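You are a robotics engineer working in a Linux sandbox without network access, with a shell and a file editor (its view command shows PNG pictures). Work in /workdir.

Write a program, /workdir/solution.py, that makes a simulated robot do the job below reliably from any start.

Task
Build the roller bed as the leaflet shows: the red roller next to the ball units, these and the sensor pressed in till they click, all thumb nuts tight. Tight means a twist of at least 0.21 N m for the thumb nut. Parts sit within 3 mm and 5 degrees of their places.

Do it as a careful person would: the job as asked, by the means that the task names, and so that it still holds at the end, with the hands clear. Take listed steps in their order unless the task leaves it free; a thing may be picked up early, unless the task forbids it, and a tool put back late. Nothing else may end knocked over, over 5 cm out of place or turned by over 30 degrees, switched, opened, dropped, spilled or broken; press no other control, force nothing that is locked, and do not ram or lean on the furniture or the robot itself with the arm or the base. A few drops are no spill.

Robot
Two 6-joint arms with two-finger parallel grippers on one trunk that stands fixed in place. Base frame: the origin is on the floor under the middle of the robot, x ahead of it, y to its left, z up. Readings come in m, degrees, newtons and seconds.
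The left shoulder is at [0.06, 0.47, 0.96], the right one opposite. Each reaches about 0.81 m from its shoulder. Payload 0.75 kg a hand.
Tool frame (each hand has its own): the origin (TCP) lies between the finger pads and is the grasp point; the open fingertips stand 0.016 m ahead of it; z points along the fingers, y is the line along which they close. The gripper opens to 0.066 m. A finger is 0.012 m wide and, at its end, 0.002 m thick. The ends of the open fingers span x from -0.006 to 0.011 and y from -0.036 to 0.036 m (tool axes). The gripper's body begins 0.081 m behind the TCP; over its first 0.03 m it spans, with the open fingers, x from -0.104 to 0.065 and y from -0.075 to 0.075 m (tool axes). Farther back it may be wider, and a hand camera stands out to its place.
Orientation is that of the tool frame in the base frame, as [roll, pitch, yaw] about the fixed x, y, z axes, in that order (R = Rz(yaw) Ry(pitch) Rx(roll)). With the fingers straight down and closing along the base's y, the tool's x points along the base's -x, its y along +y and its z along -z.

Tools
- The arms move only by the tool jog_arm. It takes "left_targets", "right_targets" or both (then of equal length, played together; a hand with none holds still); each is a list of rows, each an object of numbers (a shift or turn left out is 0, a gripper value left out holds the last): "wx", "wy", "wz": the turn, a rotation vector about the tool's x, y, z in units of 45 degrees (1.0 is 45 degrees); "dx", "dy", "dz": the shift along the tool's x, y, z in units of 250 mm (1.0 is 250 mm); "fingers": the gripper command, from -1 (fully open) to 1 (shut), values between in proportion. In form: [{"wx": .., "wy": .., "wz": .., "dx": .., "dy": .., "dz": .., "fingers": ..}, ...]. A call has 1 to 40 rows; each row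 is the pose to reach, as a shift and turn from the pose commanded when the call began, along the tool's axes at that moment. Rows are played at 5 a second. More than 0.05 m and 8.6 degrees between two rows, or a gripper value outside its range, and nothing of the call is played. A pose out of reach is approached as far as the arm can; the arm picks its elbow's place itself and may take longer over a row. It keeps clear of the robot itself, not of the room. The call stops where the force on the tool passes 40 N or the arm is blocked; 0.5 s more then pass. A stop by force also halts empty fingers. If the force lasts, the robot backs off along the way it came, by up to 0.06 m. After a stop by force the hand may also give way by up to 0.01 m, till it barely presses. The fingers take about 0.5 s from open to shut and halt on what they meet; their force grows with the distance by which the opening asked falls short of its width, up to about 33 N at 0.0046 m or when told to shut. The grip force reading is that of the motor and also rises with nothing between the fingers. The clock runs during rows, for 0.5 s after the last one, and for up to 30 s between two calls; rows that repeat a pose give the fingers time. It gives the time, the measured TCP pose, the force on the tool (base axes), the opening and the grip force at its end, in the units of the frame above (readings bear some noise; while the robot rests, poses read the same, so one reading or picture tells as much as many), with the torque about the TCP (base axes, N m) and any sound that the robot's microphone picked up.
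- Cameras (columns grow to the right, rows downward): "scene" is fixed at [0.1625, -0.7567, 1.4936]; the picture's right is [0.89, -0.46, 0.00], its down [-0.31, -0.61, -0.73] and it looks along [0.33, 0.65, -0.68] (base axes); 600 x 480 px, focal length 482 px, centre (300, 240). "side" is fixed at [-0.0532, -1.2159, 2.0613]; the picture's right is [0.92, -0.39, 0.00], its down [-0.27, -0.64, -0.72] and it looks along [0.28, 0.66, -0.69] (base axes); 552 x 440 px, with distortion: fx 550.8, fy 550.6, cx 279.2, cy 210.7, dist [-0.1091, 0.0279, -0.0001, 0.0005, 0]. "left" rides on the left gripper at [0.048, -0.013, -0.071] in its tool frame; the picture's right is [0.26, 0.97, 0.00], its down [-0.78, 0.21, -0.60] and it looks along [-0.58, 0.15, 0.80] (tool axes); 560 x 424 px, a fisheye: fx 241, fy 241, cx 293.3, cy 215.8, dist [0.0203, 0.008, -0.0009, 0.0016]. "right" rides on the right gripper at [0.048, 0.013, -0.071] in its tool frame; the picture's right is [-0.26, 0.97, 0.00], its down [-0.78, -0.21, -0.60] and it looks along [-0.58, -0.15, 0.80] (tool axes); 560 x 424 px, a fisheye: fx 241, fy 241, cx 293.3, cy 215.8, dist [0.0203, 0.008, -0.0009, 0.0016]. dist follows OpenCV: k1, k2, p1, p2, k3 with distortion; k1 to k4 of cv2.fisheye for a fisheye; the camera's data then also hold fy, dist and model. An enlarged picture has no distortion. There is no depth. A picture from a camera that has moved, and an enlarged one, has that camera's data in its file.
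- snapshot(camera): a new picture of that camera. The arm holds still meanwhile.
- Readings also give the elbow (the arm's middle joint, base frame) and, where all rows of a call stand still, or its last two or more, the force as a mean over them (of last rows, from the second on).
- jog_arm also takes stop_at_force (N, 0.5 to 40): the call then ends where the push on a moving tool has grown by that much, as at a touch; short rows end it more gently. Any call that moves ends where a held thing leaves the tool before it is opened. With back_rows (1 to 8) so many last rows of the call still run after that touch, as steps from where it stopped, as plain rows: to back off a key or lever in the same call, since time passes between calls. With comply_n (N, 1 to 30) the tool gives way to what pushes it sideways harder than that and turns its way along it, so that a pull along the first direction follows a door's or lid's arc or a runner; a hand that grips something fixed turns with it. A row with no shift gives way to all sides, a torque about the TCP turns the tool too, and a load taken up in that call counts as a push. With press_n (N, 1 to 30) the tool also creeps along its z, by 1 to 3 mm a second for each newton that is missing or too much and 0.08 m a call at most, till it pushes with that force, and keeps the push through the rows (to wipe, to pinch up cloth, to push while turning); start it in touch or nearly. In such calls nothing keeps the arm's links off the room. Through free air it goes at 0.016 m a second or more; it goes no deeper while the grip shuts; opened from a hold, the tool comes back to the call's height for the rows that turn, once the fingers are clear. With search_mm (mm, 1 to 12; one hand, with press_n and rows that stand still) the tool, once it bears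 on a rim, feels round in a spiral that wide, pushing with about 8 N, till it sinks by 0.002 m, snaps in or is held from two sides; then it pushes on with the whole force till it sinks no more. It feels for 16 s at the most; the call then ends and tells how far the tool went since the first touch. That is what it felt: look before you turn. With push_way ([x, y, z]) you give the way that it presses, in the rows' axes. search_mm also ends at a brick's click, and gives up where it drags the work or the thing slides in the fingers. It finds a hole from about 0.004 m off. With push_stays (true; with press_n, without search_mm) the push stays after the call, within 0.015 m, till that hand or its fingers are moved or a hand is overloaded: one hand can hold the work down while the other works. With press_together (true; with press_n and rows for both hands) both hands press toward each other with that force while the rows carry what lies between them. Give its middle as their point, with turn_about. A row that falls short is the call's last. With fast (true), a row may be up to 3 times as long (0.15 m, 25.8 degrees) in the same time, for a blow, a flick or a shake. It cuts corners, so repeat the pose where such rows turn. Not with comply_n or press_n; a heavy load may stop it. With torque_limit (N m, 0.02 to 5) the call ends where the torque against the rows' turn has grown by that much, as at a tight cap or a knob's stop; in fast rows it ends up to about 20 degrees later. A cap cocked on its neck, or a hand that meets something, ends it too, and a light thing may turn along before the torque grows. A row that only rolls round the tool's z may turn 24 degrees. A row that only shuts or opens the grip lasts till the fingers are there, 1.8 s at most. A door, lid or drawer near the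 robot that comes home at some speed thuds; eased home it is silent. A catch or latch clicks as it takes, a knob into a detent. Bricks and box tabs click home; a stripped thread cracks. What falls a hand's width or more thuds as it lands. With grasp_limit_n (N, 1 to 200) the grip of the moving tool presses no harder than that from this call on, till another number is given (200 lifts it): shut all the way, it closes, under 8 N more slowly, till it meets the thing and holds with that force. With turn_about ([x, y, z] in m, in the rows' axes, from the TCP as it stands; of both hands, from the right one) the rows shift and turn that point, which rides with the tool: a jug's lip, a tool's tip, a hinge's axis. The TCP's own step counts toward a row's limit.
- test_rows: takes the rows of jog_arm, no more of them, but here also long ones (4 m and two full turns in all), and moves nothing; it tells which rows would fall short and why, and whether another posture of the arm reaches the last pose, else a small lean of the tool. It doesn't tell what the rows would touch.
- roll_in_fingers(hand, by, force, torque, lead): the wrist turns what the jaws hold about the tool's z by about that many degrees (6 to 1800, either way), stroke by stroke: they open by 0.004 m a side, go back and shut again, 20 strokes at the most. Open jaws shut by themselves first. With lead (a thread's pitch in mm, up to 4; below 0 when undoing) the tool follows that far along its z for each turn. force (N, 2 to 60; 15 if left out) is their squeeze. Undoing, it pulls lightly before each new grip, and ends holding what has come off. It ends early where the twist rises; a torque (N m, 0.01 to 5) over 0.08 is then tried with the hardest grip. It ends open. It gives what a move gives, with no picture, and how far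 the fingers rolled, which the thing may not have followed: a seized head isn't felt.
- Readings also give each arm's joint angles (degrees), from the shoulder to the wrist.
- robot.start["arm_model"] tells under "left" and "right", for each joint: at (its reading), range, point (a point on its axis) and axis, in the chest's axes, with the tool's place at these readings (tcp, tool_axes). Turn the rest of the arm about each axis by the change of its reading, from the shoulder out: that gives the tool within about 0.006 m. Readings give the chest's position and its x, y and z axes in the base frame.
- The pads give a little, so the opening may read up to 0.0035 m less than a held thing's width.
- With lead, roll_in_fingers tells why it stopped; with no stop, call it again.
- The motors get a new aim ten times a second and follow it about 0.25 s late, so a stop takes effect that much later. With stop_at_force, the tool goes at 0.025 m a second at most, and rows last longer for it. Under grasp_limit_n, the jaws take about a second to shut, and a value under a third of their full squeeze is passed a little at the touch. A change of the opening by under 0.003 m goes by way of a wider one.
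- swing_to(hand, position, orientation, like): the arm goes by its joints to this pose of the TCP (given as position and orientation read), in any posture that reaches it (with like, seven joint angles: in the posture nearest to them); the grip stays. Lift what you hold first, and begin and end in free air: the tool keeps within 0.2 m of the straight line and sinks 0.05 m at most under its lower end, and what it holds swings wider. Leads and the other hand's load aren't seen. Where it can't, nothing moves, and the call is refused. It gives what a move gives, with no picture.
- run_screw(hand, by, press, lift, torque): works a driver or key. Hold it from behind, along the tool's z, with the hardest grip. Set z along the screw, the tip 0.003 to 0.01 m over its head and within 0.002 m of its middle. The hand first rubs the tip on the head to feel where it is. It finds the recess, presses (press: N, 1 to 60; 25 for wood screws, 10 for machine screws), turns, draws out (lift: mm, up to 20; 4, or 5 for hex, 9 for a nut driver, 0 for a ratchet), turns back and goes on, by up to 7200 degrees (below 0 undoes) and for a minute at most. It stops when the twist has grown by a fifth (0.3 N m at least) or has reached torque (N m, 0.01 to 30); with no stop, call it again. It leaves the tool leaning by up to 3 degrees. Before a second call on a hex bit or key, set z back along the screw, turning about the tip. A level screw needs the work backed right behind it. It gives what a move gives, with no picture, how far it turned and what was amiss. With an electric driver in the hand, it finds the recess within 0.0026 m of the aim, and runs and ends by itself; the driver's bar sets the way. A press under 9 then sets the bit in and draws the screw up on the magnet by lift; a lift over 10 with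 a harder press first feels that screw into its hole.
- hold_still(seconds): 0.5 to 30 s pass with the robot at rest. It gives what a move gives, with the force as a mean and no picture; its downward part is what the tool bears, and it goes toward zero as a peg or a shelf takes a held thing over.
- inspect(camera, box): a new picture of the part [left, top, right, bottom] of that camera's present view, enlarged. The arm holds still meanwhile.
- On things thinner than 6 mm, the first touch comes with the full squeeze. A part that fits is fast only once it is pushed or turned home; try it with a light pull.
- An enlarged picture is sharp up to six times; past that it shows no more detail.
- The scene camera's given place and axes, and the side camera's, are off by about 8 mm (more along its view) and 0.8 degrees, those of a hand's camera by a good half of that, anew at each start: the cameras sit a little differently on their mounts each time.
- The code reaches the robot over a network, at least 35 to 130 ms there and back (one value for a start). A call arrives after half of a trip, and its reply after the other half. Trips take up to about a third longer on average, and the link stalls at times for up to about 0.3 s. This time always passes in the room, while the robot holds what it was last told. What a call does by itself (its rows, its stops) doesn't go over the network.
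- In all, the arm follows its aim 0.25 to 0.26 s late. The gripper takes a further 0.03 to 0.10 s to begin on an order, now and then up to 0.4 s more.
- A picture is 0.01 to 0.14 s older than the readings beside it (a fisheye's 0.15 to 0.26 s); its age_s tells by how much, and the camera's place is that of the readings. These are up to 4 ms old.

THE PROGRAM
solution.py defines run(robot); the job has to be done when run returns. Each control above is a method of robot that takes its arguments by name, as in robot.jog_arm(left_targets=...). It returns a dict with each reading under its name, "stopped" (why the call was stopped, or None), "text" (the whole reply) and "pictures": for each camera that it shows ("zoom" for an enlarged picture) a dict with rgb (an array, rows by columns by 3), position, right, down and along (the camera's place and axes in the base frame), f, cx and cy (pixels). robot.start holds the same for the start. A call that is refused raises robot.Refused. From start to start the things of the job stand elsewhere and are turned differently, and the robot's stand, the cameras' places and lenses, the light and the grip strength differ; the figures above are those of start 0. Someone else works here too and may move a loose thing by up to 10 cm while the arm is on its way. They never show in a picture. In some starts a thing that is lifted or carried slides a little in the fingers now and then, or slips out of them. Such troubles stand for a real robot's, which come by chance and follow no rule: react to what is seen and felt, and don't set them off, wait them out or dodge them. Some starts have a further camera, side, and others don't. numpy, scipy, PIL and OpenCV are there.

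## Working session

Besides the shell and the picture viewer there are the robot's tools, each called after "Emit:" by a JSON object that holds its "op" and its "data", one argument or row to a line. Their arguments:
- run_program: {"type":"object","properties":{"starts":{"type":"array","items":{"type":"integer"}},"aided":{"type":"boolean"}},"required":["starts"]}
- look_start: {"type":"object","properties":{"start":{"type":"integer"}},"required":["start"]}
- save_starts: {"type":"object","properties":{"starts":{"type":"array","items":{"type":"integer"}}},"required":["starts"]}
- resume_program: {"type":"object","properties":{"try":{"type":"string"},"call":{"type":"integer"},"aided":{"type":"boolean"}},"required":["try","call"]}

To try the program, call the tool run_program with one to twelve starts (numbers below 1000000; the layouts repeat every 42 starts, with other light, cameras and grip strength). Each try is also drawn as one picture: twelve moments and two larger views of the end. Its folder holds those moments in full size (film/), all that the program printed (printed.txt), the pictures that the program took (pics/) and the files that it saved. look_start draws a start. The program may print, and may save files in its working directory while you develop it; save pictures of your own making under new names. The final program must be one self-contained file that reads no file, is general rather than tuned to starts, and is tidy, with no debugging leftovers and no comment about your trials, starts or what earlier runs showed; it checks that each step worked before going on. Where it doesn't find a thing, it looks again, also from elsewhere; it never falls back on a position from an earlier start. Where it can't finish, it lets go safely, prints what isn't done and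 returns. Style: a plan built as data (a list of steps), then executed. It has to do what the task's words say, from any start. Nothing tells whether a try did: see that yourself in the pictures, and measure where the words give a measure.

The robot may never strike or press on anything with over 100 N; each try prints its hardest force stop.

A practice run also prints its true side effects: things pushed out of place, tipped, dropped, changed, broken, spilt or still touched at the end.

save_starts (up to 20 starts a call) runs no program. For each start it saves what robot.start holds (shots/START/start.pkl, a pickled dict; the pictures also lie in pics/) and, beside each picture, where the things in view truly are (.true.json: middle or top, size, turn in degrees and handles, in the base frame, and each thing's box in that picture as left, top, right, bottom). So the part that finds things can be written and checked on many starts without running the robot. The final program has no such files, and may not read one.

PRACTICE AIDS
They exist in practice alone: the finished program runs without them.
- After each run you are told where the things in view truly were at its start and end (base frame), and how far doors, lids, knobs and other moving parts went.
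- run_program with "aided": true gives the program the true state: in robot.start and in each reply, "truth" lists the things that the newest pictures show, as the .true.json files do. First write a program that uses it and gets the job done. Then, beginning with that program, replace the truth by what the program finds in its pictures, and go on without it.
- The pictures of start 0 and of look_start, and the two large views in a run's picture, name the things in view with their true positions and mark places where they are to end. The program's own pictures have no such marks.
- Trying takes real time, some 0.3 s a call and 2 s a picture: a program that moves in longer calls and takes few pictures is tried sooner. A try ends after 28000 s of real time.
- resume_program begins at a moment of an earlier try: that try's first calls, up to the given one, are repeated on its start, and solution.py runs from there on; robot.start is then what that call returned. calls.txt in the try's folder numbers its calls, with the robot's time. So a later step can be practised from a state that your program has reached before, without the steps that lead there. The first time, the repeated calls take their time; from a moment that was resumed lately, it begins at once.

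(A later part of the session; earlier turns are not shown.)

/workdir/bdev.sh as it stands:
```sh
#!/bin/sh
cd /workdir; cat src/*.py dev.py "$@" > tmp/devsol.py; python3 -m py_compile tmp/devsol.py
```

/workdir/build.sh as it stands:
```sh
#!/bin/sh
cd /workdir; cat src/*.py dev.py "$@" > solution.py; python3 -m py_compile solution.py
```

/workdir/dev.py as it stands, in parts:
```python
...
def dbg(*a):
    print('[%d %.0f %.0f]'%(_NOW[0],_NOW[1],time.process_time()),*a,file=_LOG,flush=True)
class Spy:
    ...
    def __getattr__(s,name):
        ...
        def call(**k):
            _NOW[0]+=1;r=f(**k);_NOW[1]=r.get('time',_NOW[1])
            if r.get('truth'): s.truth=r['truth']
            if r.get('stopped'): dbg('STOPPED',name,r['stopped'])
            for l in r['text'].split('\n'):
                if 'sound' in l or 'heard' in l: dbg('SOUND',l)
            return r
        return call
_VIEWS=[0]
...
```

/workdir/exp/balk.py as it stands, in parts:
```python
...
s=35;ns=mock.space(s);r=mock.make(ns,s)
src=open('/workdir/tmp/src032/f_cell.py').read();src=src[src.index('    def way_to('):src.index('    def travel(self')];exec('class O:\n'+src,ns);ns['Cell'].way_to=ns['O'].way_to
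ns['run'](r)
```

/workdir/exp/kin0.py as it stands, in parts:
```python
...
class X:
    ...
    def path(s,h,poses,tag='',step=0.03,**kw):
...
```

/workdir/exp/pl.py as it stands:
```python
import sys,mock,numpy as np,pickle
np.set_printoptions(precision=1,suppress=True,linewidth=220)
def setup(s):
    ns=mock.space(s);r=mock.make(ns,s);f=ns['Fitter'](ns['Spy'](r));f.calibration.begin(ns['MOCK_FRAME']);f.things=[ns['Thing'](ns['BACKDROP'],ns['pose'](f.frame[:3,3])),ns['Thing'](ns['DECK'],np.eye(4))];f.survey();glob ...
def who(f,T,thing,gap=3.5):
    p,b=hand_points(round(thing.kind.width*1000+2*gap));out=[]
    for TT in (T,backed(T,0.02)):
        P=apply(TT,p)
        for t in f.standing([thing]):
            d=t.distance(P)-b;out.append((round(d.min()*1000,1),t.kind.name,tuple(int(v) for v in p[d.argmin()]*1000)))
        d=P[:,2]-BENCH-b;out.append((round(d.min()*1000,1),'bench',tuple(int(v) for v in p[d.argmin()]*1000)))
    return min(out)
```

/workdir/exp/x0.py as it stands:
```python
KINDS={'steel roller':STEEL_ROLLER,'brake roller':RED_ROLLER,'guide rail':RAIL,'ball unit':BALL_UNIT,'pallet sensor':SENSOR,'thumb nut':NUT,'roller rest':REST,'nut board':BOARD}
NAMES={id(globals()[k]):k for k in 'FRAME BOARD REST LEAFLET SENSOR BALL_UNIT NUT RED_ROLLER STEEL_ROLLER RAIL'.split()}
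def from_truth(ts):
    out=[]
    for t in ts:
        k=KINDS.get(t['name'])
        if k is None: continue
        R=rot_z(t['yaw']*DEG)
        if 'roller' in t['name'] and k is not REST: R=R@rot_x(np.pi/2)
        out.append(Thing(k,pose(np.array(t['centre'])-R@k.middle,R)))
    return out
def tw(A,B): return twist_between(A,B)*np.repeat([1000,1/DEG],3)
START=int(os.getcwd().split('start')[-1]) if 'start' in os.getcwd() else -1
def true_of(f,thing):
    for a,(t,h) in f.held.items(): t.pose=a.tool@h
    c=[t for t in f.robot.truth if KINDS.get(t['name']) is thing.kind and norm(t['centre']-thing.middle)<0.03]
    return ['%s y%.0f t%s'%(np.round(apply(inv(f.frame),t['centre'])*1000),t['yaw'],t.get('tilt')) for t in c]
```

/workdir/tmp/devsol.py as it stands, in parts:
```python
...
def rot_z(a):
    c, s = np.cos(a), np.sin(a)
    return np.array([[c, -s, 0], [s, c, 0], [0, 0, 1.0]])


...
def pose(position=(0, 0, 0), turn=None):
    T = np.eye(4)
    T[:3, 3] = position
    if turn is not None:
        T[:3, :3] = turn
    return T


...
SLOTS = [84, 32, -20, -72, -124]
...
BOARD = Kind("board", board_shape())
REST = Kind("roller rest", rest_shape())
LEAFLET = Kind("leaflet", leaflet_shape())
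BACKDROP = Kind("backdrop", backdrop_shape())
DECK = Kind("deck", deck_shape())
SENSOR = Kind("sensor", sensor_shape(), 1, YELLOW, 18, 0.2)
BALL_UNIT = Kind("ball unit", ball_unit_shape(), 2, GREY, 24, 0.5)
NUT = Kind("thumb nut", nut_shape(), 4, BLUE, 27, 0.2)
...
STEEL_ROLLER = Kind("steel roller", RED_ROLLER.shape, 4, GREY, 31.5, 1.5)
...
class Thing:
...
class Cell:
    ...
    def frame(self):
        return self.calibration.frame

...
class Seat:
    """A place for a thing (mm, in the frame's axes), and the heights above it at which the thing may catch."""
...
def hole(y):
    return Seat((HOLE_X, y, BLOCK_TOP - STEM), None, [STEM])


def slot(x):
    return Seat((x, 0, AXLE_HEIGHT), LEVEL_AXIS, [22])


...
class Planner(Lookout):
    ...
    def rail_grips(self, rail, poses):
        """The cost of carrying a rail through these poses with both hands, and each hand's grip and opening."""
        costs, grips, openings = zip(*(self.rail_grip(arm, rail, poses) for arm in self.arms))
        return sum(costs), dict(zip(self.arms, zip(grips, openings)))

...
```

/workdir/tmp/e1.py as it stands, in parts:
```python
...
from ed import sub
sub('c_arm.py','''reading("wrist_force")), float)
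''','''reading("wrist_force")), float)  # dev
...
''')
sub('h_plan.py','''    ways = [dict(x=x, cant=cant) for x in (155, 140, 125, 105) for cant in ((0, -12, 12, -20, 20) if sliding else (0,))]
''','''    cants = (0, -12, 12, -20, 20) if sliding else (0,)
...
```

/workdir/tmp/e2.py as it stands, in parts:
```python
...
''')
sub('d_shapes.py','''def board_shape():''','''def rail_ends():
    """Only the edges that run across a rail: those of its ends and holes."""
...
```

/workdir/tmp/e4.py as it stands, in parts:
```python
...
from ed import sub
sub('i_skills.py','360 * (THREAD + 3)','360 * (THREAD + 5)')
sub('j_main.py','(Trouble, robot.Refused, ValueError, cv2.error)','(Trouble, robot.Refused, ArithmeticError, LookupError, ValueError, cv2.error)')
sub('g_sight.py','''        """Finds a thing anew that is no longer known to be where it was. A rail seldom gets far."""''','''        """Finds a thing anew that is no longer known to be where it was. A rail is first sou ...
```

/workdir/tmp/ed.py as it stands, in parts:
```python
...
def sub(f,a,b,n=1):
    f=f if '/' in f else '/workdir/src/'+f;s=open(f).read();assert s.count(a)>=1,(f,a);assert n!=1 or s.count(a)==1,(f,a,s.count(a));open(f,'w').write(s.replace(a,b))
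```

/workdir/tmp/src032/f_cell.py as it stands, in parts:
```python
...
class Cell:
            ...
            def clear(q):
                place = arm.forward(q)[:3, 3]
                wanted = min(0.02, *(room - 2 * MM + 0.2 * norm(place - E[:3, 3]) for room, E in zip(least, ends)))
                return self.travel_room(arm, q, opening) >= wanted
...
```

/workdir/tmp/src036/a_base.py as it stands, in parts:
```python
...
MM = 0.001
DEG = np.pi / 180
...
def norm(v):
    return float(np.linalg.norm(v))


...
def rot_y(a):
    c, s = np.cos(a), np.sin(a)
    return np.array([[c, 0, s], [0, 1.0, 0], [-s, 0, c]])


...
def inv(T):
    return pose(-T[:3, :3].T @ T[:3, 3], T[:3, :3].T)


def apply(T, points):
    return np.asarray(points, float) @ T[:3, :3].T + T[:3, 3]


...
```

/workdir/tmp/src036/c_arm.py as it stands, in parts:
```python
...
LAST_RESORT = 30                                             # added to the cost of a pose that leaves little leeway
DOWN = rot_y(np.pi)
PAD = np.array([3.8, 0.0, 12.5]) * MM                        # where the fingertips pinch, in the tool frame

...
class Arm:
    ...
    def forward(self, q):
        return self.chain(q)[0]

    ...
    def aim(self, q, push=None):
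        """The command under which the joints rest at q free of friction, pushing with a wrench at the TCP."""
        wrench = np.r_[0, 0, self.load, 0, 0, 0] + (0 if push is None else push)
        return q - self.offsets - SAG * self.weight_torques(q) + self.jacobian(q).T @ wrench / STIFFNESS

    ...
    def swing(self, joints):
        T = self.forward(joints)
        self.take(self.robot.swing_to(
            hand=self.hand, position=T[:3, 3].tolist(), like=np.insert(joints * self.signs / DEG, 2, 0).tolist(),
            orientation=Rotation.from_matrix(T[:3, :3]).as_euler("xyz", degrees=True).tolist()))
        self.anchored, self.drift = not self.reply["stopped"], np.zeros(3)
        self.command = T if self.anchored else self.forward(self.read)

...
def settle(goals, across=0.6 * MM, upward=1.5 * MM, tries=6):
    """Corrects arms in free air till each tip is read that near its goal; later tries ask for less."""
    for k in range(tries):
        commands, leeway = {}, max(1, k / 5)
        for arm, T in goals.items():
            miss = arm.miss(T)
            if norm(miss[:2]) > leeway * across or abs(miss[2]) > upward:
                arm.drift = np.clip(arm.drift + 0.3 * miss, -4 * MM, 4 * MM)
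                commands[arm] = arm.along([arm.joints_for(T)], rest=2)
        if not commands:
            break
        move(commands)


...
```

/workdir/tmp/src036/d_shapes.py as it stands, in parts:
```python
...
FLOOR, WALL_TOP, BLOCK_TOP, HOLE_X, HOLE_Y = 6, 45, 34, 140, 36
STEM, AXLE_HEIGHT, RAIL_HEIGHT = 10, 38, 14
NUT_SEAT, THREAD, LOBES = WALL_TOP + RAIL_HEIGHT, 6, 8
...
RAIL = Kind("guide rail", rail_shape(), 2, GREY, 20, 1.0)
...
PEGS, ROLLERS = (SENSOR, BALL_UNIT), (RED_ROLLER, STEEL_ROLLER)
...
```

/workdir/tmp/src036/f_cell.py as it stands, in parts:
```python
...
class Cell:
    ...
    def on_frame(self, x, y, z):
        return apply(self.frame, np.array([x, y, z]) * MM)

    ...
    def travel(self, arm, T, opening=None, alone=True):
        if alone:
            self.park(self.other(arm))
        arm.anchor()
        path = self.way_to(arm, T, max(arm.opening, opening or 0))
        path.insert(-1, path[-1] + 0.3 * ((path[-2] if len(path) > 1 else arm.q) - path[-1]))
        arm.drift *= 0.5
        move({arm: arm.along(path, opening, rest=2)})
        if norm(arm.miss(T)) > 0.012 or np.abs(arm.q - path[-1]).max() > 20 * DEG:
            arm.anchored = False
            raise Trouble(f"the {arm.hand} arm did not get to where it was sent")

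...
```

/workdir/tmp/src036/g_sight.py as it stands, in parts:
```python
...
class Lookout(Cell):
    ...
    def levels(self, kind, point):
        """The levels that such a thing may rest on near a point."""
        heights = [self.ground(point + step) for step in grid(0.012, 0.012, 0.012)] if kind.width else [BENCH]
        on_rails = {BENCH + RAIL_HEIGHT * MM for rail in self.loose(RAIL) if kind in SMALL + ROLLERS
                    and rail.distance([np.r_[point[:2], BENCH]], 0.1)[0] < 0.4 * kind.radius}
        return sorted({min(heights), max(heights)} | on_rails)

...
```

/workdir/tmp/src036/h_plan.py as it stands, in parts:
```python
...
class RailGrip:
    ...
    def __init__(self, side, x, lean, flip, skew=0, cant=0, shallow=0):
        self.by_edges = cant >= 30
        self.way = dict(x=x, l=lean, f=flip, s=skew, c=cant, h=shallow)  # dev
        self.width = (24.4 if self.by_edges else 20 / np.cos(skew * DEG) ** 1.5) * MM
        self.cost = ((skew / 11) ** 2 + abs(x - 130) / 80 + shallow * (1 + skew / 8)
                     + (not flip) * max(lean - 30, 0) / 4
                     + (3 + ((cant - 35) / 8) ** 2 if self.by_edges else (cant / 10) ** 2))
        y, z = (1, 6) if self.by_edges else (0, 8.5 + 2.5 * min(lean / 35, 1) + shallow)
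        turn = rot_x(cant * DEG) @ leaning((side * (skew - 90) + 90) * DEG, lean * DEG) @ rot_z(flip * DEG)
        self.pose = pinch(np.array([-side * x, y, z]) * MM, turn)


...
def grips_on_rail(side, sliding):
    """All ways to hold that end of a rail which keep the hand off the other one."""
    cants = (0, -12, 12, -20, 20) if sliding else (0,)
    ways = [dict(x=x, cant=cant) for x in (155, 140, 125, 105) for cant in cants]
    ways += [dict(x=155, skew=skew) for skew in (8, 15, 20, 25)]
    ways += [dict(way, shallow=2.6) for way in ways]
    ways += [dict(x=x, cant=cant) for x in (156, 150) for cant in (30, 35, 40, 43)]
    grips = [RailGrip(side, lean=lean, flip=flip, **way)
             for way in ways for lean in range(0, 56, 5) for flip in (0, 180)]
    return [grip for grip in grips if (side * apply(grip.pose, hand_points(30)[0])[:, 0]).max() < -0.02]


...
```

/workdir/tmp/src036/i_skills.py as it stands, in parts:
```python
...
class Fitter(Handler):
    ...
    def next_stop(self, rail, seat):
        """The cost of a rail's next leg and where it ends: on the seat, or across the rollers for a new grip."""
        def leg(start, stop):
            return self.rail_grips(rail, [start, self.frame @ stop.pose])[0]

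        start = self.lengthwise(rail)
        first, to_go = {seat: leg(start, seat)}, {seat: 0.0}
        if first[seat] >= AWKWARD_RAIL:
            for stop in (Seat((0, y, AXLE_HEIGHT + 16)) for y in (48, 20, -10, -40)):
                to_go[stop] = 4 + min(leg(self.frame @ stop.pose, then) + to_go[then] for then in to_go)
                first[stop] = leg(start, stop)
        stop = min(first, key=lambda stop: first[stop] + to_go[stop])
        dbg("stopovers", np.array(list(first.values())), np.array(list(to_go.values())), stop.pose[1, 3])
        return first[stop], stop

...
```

```bash
cd /workdir && python3 - <<'EOF'
import sys; sys.path.insert(0,'tmp')
from ed import sub
sub('d_shapes.py',"STEM, AXLE_HEIGHT, RAIL_HEIGHT = 10, 38, 14","STEM, AXLE_HEIGHT, ROLLER_TOP, RAIL_HEIGHT = 10, 38, 54, 14")
sub('i_skills.py',"Seat((0, y, AXLE_HEIGHT + 16))","Seat((0, y, ROLLER_TOP))")
sub('g_sight.py','''        """The levels that such a thing may rest on near a point."""
''','''        """The levels that such a thing may rest on near a point."""
        x, y, _ = apply(inv(self.frame), point) / MM
        if kind is RAIL and abs(x) < 80 and abs(y) < 60 and any(t.built_in for t in self.things if t.kind in ROLLERS):
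            return [self.on_frame(x, y, ROLLER_TOP)[2]]
''')
sub('c_arm.py','''            miss = arm.miss(T)
            if norm(miss[:2]) > leeway * across or abs(miss[2]) > upward:
''','''            if k == 3 and norm(arm.miss(T)) > STRAYED:
                dbg("ANCHOR in settle", arm.hand, arm.miss(T) / MM, arm.drift / MM, arm.force)
                arm.swing(arm.aim(arm.q))
                dbg("after", arm.miss(T) / MM, arm.force)
            miss = arm.miss(T)
            if norm(miss[:2]) > leeway * across or abs(miss[2]) > upward:
''')
sub('c_arm.py','''DOWN = rot_y(np.pi)
''','''STRAYED = 3 * MM                                             # a lasting miss that puts the commanded pose in doubt
DOWN = rot_y(np.pi)
''')
sub('f_cell.py','''        if norm(arm.miss(T)) > 0.012 or np.abs(arm.q - path[-1]).max() > 20 * DEG:
''','''        dbg("arrived", arm.hand, tw(arm.tool, arm.forward(path[-1])), arm.drift / MM)
        if STRAYED < norm(arm.miss(arm.forward(path[-1])) + arm.drift) - 2 * MM < 0.02:
            arm.swing(arm.aim(path[-1]))
            dbg("ANCHOR in travel", arm.hand, tw(arm.tool, arm.forward(path[-1])))
        if norm(arm.miss(T)) > 0.012 or np.abs(arm.q - path[-1]).max() > 20 * DEG:
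''')
sub('/workdir/dev.py',"""                if 'sound' in l or 'heard' in l: dbg('SOUND',l)
""","""                if 'sound' in l or 'heard' in l: dbg('SOUND',l)
                elif name not in('snapshot','inspect') and l.split(':')[0] not in r: dbg('TEXT',name,l[:300])
""")
EOF
grep -n "def twist_between" -A6 src/a_base.py; grep -n "def nudged" -A6 src/a_base.py; grep -n "def inv" -A5 src/a_base.py; ./bdev.sh exp/x0.py; ls exp; nproc
```

```text
94:def twist_between(A, B):
95-    return np.r_[B[:3, 3] - A[:3, 3], rotvec(B[:3, :3] @ A[:3, :3].T)]
96-
97-
98-def turned_about(T, point, turn):
99-    return pose(point + turn @ (T[:3, 3] - point), turn @ T[:3, :3])
100-
89:def nudged(T, twist):
90-    """T shifted by twist[:3] and turned about its own origin by twist[3:]."""
91-    return pose(T[:3, 3] + twist[:3], rot(twist[3:]) @ T[:3, :3])
92-
93-
94-def twist_between(A, B):
95-    return np.r_[B[:3, 3] - A[:3, 3], rotvec(B[:3, :3] @ A[:3, :3].T)]
77:def inv(T):
78-    return pose(-T[:3, :3].T @ T[:3, 3], T[:3, :3].T)
79-
80-
81-def apply(T, points):
82-    return np.asarray(points, float) @ T[:3, :3].T + T[:3, 3]
a1.py
a2.py
a3.py
a4.py
a5.py
a6.py
a7.py
a8.py
b1.py
balk.py
c1.py
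c2.py
c3.py
c4.py
c5.py
c6.py
c7.py
c8.py
c9.py
cal.pkl
cal2.pkl
chk.py
ds.py
e1.py
e2.py
e3.py
e4.py
e5.py
e5m.py
eg.py
ext.py
ext2.py
far.py
far2.py
far3.py
fm.py
frames.pkl
g1.py
g2.py
g3.py
geo.py
gl.py
h1.py
inj.py
ins.py
k1.py
kin0.py
known.py
l1.py
m1.py
m10.py
m11.py
m12.py
m13.py
m14.py
m2.py
m3.py
m4.py
m5.py
m6.py
m7.py
m8.py
m9.py
m9s.py
map.py
mkw.py
mkw2.py
mount_0_left.pkl
mount_0_right.pkl
mount_12_left.pkl
mount_12_right.pkl
mount_2_left.pkl
mount_2_right.pkl
nobridge.py
nutex.py
nuttq.py
nutturns.py
p1.py
p2.py
p3.py
pl.py
r1.py
r26.py
rend.py
rs.py
s2.py
settle.py
shiftw.py
sv.py
t1.py
t1o.py
tq.py
w.py
way1.py
way2.py
way3.py
worlds
x0.py
x1.py
x2.py
x3.py
x4.py
x5.py
xr.py
2
```

```bash
cd /workdir && cat exp/far3.py | head -40; cat exp/xr.py | head -40; cat py
```

```text
exec(open('exp/pl.py').read())
f=setup(27)
f.things=[t for t in f.things if t.kind in (DECK,LEAFLET,BACKDROP)]+[Thing(STEEL_ROLLER,f.frame@slot(x).pose) for x in SLOTS]+[Thing(RAIL,f.frame@Seat((0,s*72,45)).pose) for s in (1,-1)]
arm=f.left;nut=Thing(NUT,f.frame@Seat((-150,72,59)).pose)
for slant in (47.5,50,52.5,55,57.5):
    for spin in np.arange(300,360,7.5):
        T=pose(nut.pose[:3,3],rot_z(spin*DEG))@grip_on(NUT,slant);q=arm.solve(T)
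        if q is not None: print('  ',slant,spin,'%.1f'%f.effort(arm,T[None])[0],(q/DEG).round(),'%.1f'%f.crowding(T,nut)[0],*who(f,T,nut,5.5))
DONE,UNTIL=8,11
_plan=make_plan;_screens=Cell.screens
def make_plan():
    p=_plan();built=p[3:3+DONE]
    def screens(c,thing=None):
        return _screens(c,thing)+[(s.kind.shape,c.frame@s.seat.pose) for s in built if not s.seat.holder]
    Cell.screens=screens
    def mark(f):
        for s in built:
            t=Thing(s.kind,np.eye(4));f.things.append(t);f.build_in(t,s.seat)
    return p[:2]+[Step('mark',mark)]+p[2:3+UNTIL]
ATTEMPTS=4
#!/bin/sh
PYTHONPATH=/workdir:$PYTHONPATH exec python3 "$@"
```

```bash
cd /workdir && cat exp/pl.py; cat > exp/far4.py <<'EOF'
exec(open('exp/pl.py').read())
import sys
f=setup(27)
f.things=[t for t in f.things if t.kind in (DECK,LEAFLET,BACKDROP,BOARD,REST)]+[Thing(STEEL_ROLLER,f.frame@slot(x).pose) for x in SLOTS]+[Thing(k,f.frame@hole(y).pose) for k,y in((SENSOR,0),(BALL_UNIT,36),(BALL_UNIT,-36))]
for t in f.things: t.built_in=t.kind.width>0
rail=Thing(RAIL,np.eye(4));f.things.append(rail);seat=f.frame@Seat((0,72,45)).pose
out=[]
def dbg(*a): out.append(a)
for x,y,z,yaw in [(0,48,0,0),(0,44,0,0),(0,51,0,0),(0,54,0,0),(6,48,0,0),(-6,48,0,0),(12,48,0,0),(0,48,-1.5,0),(0,48,1.5,0),(0,48,0,1.2),(0,48,0,-1.2),(0,48,-7,0)]:
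    rail.pose=f.frame@pose(np.array((x,y,54+z))*MM,rot_z(yaw*DEG));out.clear()
    f.rail_grips(rail,[rail.pose,seat]);print((x,y,z,yaw),*[(o[2] and list(o[2].values()),o[3]) for o in out])
EOF
./py exp/far4.py
```

```text
import sys,mock,numpy as np,pickle
np.set_printoptions(precision=1,suppress=True,linewidth=220)
def setup(s):
    ns=mock.space(s);r=mock.make(ns,s);f=ns['Fitter'](ns['Spy'](r));f.calibration.begin(ns['MOCK_FRAME']);f.things=[ns['Thing'](ns['BACKDROP'],ns['pose'](f.frame[:3,3])),ns['Thing'](ns['DECK'],np.eye(4))];f.survey();globals().update(ns);return f
def who(f,T,thing,gap=3.5):
    p,b=hand_points(round(thing.kind.width*1000+2*gap));out=[]
    for TT in (T,backed(T,0.02)):
        P=apply(TT,p)
        for t in f.standing([thing]):
            d=t.distance(P)-b;out.append((round(d.min()*1000,1),t.kind.name,tuple(int(v) for v in p[d.argmin()]*1000)))
        d=P[:,2]-BENCH-b;out.append((round(d.min()*1000,1),'bench',tuple(int(v) for v in p[d.argmin()]*1000)))
    return min(out)
(0, 48, 0, 0)
(0, 44, 0, 0)
(0, 51, 0, 0)
(0, 54, 0, 0)
(6, 48, 0, 0)
(-6, 48, 0, 0)
(12, 48, 0, 0)
(0, 48, -1.5, 0)
(0, 48, 1.5, 0)
(0, 48, 0, 1.2)
(0, 48, 0, -1.2)
(0, 48, -7, 0)
```

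```bash
cd /workdir && sed -i 's/^def dbg(\*a): out.append(a)/f.rail_grip.__globals__["dbg"]=lambda *a: out.append(a)/' exp/far4.py && ./py exp/far4.py
```

```text
(0, 48, 0, 0) ([156, 25, 0, 0, 43, 0], '41.3') ([156, 5, 0, 0, 30, 0], '6.3')
(0, 44, 0, 0) ([156, 40, 0, 0, 43, 0], '44.6') ([156, 5, 0, 0, 30, 0], '5.9')
(0, 51, 0, 0) ([156, 25, 0, 0, 43, 0], '41.5') ([156, 0, 0, 0, 35, 0], '7.6')
(0, 54, 0, 0) ([156, 35, 180, 0, 43, 0], '42.4') ([155, 45, 180, 25, 0, 0], '9.3')
(6, 48, 0, 0) ([156, 25, 0, 0, 43, 0], '41.6') ([156, 5, 0, 0, 30, 0], '5.8')
(-6, 48, 0, 0) ([156, 40, 0, 0, 43, 0], '44.5') ([155, 45, 180, 25, 0, 0], '9.6')
(12, 48, 0, 0) ([156, 40, 0, 0, 43, 0], '46.5') ([156, 5, 0, 0, 30, 0], '5.5')
(0, 48, -1.5, 0) ([156, 25, 0, 0, 43, 0], '41.3') ([156, 5, 0, 0, 30, 0], '6.4')
(0, 48, 1.5, 0) ([156, 25, 0, 0, 43, 0], '41.2') ([156, 5, 0, 0, 30, 0], '6.2')
(0, 48, 0, 1.2) ([156, 40, 0, 0, 43, 0], '44.7') ([156, 40, 180, 0, 35, 0], '7.7')
(0, 48, 0, -1.2) ([156, 25, 0, 0, 43, 0], '41.6') ([156, 5, 0, 0, 30, 0], '6.0')
(0, 48, -7, 0) ([156, 40, 0, 0, 43, 0], '45.0') ([156, 45, 180, 0, 30, 0], '9.3')
```

```bash
cd /workdir && python3 - <<'EOF'
import sys; sys.path.insert(0,'tmp')
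from ed import sub
sub('h_plan.py',"    ways += [dict(x=155, skew=skew) for skew in (8, 15, 20, 25)]\n","    ways += [dict(x=x, skew=skew) for x in (155, 146) for skew in (8, 15, 20, 25)]\n")
sub('h_plan.py',"""                     + (not flip) * max(lean - 30, 0) / 4
""","""                     + (not flip) * max(lean - 30, 0) / 4 + (x > 150) * max(skew - 10, 0) / 10
""")
EOF
./bdev.sh exp/x0.py; ./py exp/far4.py; grep -h "rail grip" runs/02[3-9]*/log.txt runs/03*/log.txt >/dev/null; for f in runs/02[3-9]*/log.txt runs/03*/log.txt; do grep -B2 "close left guide rail" $f | grep "rail grip" | grep -v "'s': 0" | sed "s|^|$(dirname $f) |" | cut -c1-150; done
```

```text
(0, 48, 0, 0) ([156, 25, 0, 0, 43, 0], '41.3') ([156, 5, 0, 0, 30, 0], '6.3')
(0, 44, 0, 0) ([156, 40, 0, 0, 43, 0], '44.6') ([156, 5, 0, 0, 30, 0], '5.9')
(0, 51, 0, 0) ([156, 25, 0, 0, 43, 0], '41.5') ([156, 0, 0, 0, 35, 0], '7.6')
(0, 54, 0, 0) ([156, 35, 180, 0, 43, 0], '42.4') ([156, 40, 180, 0, 40, 0], '9.7')
(6, 48, 0, 0) ([156, 25, 0, 0, 43, 0], '41.6') ([156, 5, 0, 0, 30, 0], '5.8')
(-6, 48, 0, 0) ([156, 40, 0, 0, 43, 0], '44.5') ([146, 45, 180, 25, 0, 0], '10.2')
(12, 48, 0, 0) ([156, 40, 0, 0, 43, 0], '46.5') ([156, 5, 0, 0, 30, 0], '5.5')
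(0, 48, -1.5, 0) ([156, 25, 0, 0, 43, 0], '41.3') ([156, 5, 0, 0, 30, 0], '6.4')
(0, 48, 1.5, 0) ([156, 25, 0, 0, 43, 0], '41.2') ([156, 5, 0, 0, 30, 0], '6.2')
(0, 48, 0, 1.2) ([156, 40, 0, 0, 43, 0], '44.7') ([156, 40, 180, 0, 35, 0], '7.7')
(0, 48, 0, -1.2) ([156, 25, 0, 0, 43, 0], '41.6') ([156, 5, 0, 0, 30, 0], '6.0')
(0, 48, -7, 0) ([156, 40, 0, 0, 43, 0], '45.0') ([156, 45, 180, 0, 30, 0], '9.3')
runs/023_start20 [381 688 87] rail grip left (155, 0, 35, 0, 3.141592653589793, 0) 3.5
runs/023_start20 [381 688 87] rail grip right (155, 0, 40, 0, 3.141592653589793, 0) 3.9
runs/023_start20 [446 813 90] rail grip left (155, 0, 5, 0, 0, 0) 1.7
runs/023_start20 [446 813 90] rail grip right (125, 0, 0, 0, 0, 0) 1.5
runs/023_start21 [353 695 113] rail grip left (155, 0, 20, 0, 0, 0) 3.2
runs/023_start21 [353 695 113] rail grip right (125, 0, 0, 0, 0, 0) 1.8
runs/023_start21 [408 790 118] rail grip left (105, 0, 0, 0, 0, 0) 2.2
runs/023_start21 [408 790 118] rail grip right (125, 0, 0, 0, 0, 0) 1.5
runs/023_start21 [457 925 146] rail grip left (105, 0, 0, 0, 0, 0) 2.2
runs/023_start21 [457 925 146] rail grip right (125, 0, 0, 0, 0, 0) 1.5
runs/023_start21 [506 1065 181] rail grip left (105, 0, 0, 0, 0, 0) 2.4
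runs/023_start21 [506 1065 181] rail grip right (125, 0, 0, 0, 0, 0) 1.5
runs/023_start22 [488 923 133] rail grip left (155, 8, 40, 0, 3.141592653589793, 0) 4.6
runs/023_start22 [488 923 133] rail grip right (155, 0, 5, 0, 0, 0) 2.4
runs/023_start22 [540 1002 136] rail grip left (155, 0, 5, 0, 0, 0) 1.7
runs/023_start22 [540 1002 136] rail grip right (125, 0, 0, 0, 0, 0) 1.5
runs/023_start23 [321 609 82] rail grip left (155, 0, 0, 0, 0, 0) 1.9
runs/023_start23 [321 609 82] rail grip right (155, 0, 10, 0, 0, 0) 2.6
runs/023_start23 [368 685 84] rail grip left (155, 0, 0, 0, 0, 0) 1.8
runs/023_start23 [368 685 85] rail grip right (125, 0, 0, 0, 0, 0) 1.4
runs/023_start24 [446 887 164] rail grip left (155, 0, 25, 0, 0, 0) 3.5
runs/023_start24 [446 887 164] rail grip right (125, 0, 0, 0, 0, 0) 1.5
runs/023_start24 [496 976 168] rail grip left (155, 0, 5, 0, 0, 0) 1.7
runs/023_start24 [496 976 168] rail grip right (125, 0, 0, 0, 0, 0) 1.4
runs/023_start25 [380 735 139] rail grip left (155, 8, 20, 0, 0, 0) 4.5
runs/023_start25 [380 735 139] rail grip right (140, 0, 20, 0, 0, 0) 2.8
runs/023_start25 [441 837 142] rail grip left (155, 0, 0, 0, 0, 0) 1.8
runs/023_start25 [441 837 142] rail grip right (125, 0, 0, 0, 0, 0) 1.5
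runs/023_start26 [317 636 114] rail grip left (155, 0, 0, 2.6, 0, 0) 4.4
runs/023_start26 [317 636 114] rail grip right (125, 0, 0, 2.6, 0, 0) 3.7
runs/023_start26 [375 752 131] rail grip left (155, 0, 0, 0, 0, 0) 1.7
runs/023_start26 [375 752 131] rail grip right (125, 0, 0, 0, 0, 0) 1.6
runs/023_start28 [369 714 87] rail grip left (155, 15, 45, 0, 3.141592653589793, 0) 7.0
runs/023_start28 [369 714 87] rail grip right (155, 8, 40, 0, 3.141592653589793, 0) 5.3
runs/023_start28 [417 804 89] rail grip left (155, 0, 0, 0, 0, 0) 1.8
runs/023_start28 [417 804 89] rail grip right (125, 0, 0, 0, 0, 0) 1.4
runs/023_start29 [332 617 76] rail grip left (155, 0, 20, 0, 0, 0) 2.7
runs/023_start29 [332 617 76] rail grip right (155, 0, 35, 0, 3.141592653589793, 0) 3.3
runs/023_start29 [390 716 78] rail grip left (155, 0, 0, 0, 0, 0) 1.8
runs/023_start29 [390 716 78] rail grip right (125, 0, 5, 0, 0, 0) 1.4
runs/025_start111 [449 897 167] rail grip left (155, 25, 55, 2.6, 0, 0) 20.4
runs/025_start111 [449 897 167] rail grip right (155, 15, 40, 0, 180, 0) 5.2
runs/025_start111 [500 1047 284] rail grip left (155, 45, 55, 2.6, 180, 0) 25.3
runs/025_start111 [500 1047 285] rail grip right (155, 45, 50, 2.6, 180, 0) 23.0
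runs/025_start111 [577 1275 484] rail grip left (155, 40, 55, 2.6, 180, 0) 51.7
runs/025_start111 [577 1275 484] rail grip right (155, 20, 50, 0, 180, 0) 9.3
runs/025_start111 [682 1574 717] rail grip left (155, 40, 55, 2.6, 180, 0) 81.3
runs/025_start111 [682 1574 717] rail grip right (155, 20, 50, 0, 180, 0) 7.6
runs/025_start63 [381 827 206] rail grip left (155, 0, 20, 0, 0, 0) 3.2
runs/025_start63 [381 827 206] rail grip right (140, 0, 0, 0, 0, 0) 2.1
runs/025_start63 [438 924 213] rail grip left (105, 0, 10, 0, 180, 0) 3.1
runs/025_start63 [438 924 213] rail grip right (140, 0, 0, 0, 0, 0) 1.7
runs/025_start69 [473 893 155] rail grip left (155, 25, 55, 2.6, 0, 0) 20.3
runs/025_start69 [473 893 155] rail grip right (155, 15, 40, 0, 180, 0) 5.2
runs/025_start69 [493 943 157] rail grip left (155, 40, 55, 0, 180, 0) 48.9
runs/025_start69 [493 943 157] rail grip right (155, 25, 45, 0, 180, 0) 8.3
runs/025_start69 [544 1092 282] rail grip left (155, 45, 55, 2.6, 0, 0) 30.7
runs/025_start69 [544 1092 282] rail grip right (155, 25, 45, 0, 180, 0) 9.1
runs/025_start69 [631 1354 507] rail grip left (155, 35, 50, 0, 180, 0) 14.6
runs/025_start69 [631 1354 508] rail grip right (155, 15, 40, 0, 180, 0) 4.3
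runs/025_start69 [699 1574 694] rail grip left (155, 45, 55, 2.6, 0, 0) 30.2
runs/025_start69 [699 1574 694] rail grip right (155, 25, 45, 0, 180, 0) 9.1
runs/025_start69 [775 1800 884] rail grip left (155, 45, 55, 2.6, 0, 0) 30.4
runs/025_start69 [775 1800 884] rail grip right (155, 25, 45, 0, 180, 0) 9.3
runs/027_start69 [84 1056 42] rail grip left {'x': 155, 'l': 45, 'f': 180, 's': 8, 'c': 0, 'h': 0} 5.3
runs/027_start69 [104 1107 49] rail grip right {'x': 155, 'l': 40, 'f': 180, 's': 15, 'c': 0, 'h': 0} 5.5
runs/027_start69 [124 1157 68] rail grip right {'x': 155, 'l': 50, 'f': 180, 's': 20, 'c': 0, 'h': 2.6} 48.8
runs/028_start336 [377 789 193] rail grip left {'x': 155, 'l': 45, 'f': 180, 's': 15, 'c': 0, 'h': 0} 6.9
runs/028_start336 [377 789 193] rail grip right {'x': 155, 'l': 40, 'f': 180, 's': 8, 'c': 0, 'h': 0} 4.9
runs/028_start337 [348 664 123] rail grip left {'x': 155, 'l': 45, 'f': 180, 's': 15, 'c': 0, 'h': 0} 6.9
runs/028_start337 [348 664 123] rail grip right {'x': 155, 'l': 45, 'f': 180, 's': 8, 'c': 0, 'h': 0} 5.5
runs/028_start346 [433 933 232] rail grip right {'x': 155, 'l': 30, 'f': 0, 's': 8, 'c': 0, 'h': 0} 3.0
runs/028_start346 [539 1185 383] rail grip left {'x': 155, 'l': 45, 'f': 180, 's': 25, 'c': 0, 'h': 0} 11.6
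runs/028_start346 [539 1185 383] rail grip right {'x': 155, 'l': 30, 'f': 180, 's': 8, 'c': 0, 'h': 0} 3.8
runs/028_start346 [723 1688 709] rail grip right {'x': 155, 'l': 30, 'f': 180, 's': 8, 'c': 0, 'h': 0} 3.0
runs/028_start346 [833 2069 1058] rail grip right {'x': 155, 'l': 25, 'f': 0, 's': 15, 'c': 0, 'h': 0} 4.5
runs/028_start346 [899 2275 1255] rail grip right {'x': 155, 'l': 30, 'f': 180, 's': 8, 'c': 0, 'h': 0} 3.1
runs/028_start346 [1008 2654 1672] rail grip right {'x': 155, 'l': 30, 'f': 180, 's': 8, 'c': 0, 'h': 0} 2.9
runs/028_start346 [1074 2871 1894] rail grip left {'x': 155, 'l': 50, 'f': 180, 's': 25, 'c': 0, 'h': 0} 11.0
runs/028_start346 [1074 2871 1894] rail grip right {'x': 155, 'l': 30, 'f': 180, 's': 8, 'c': 0, 'h': 0} 3.4
runs/028_start346 [1182 3255 2281] rail grip right {'x': 155, 'l': 30, 'f': 180, 's': 8, 'c': 0, 'h': 0} 2.9
runs/028_start346 [1248 3473 2444] rail grip right {'x': 155, 'l': 30, 'f': 180, 's': 8, 'c': 0, 'h': 0} 2.9
runs/028_start354 [353 733 180] rail grip left {'x': 155, 'l': 40, 'f': 180, 's': 15, 'c': 0, 'h': 0} 5.2
runs/028_start354 [353 733 181] rail grip right {'x': 155, 'l': 45, 'f': 180, 's': 15, 'c': 0, 'h': 0} 5.6
runs/028_start363 [367 759 162] rail grip left {'x': 155, 'l': 45, 'f': 180, 's': 8, 'c': 0, 'h': 0} 5.4
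runs/028_start363 [389 814 169] rail grip right {'x': 155, 'l': 40, 'f': 180, 's': 15, 'c': 0, 'h': 0} 5.5
runs/028_start363 [412 869 179] rail grip right {'x': 155, 'l': 45, 'f': 180, 's': 25, 'c': 0, 'h': 2.6} 20.5
```

```bash
cd /workdir && cat > exp/x6.py <<'EOF'
_plan=make_plan
make_plan=lambda:[s for s in _plan() if s.kind is not NUT]
EOF
./py mock.py 35 && ./build.sh exp/x0.py exp/x6.py
```

```text
The roller bed is built.
35 ok time 1141 calls 439 pics 184
```

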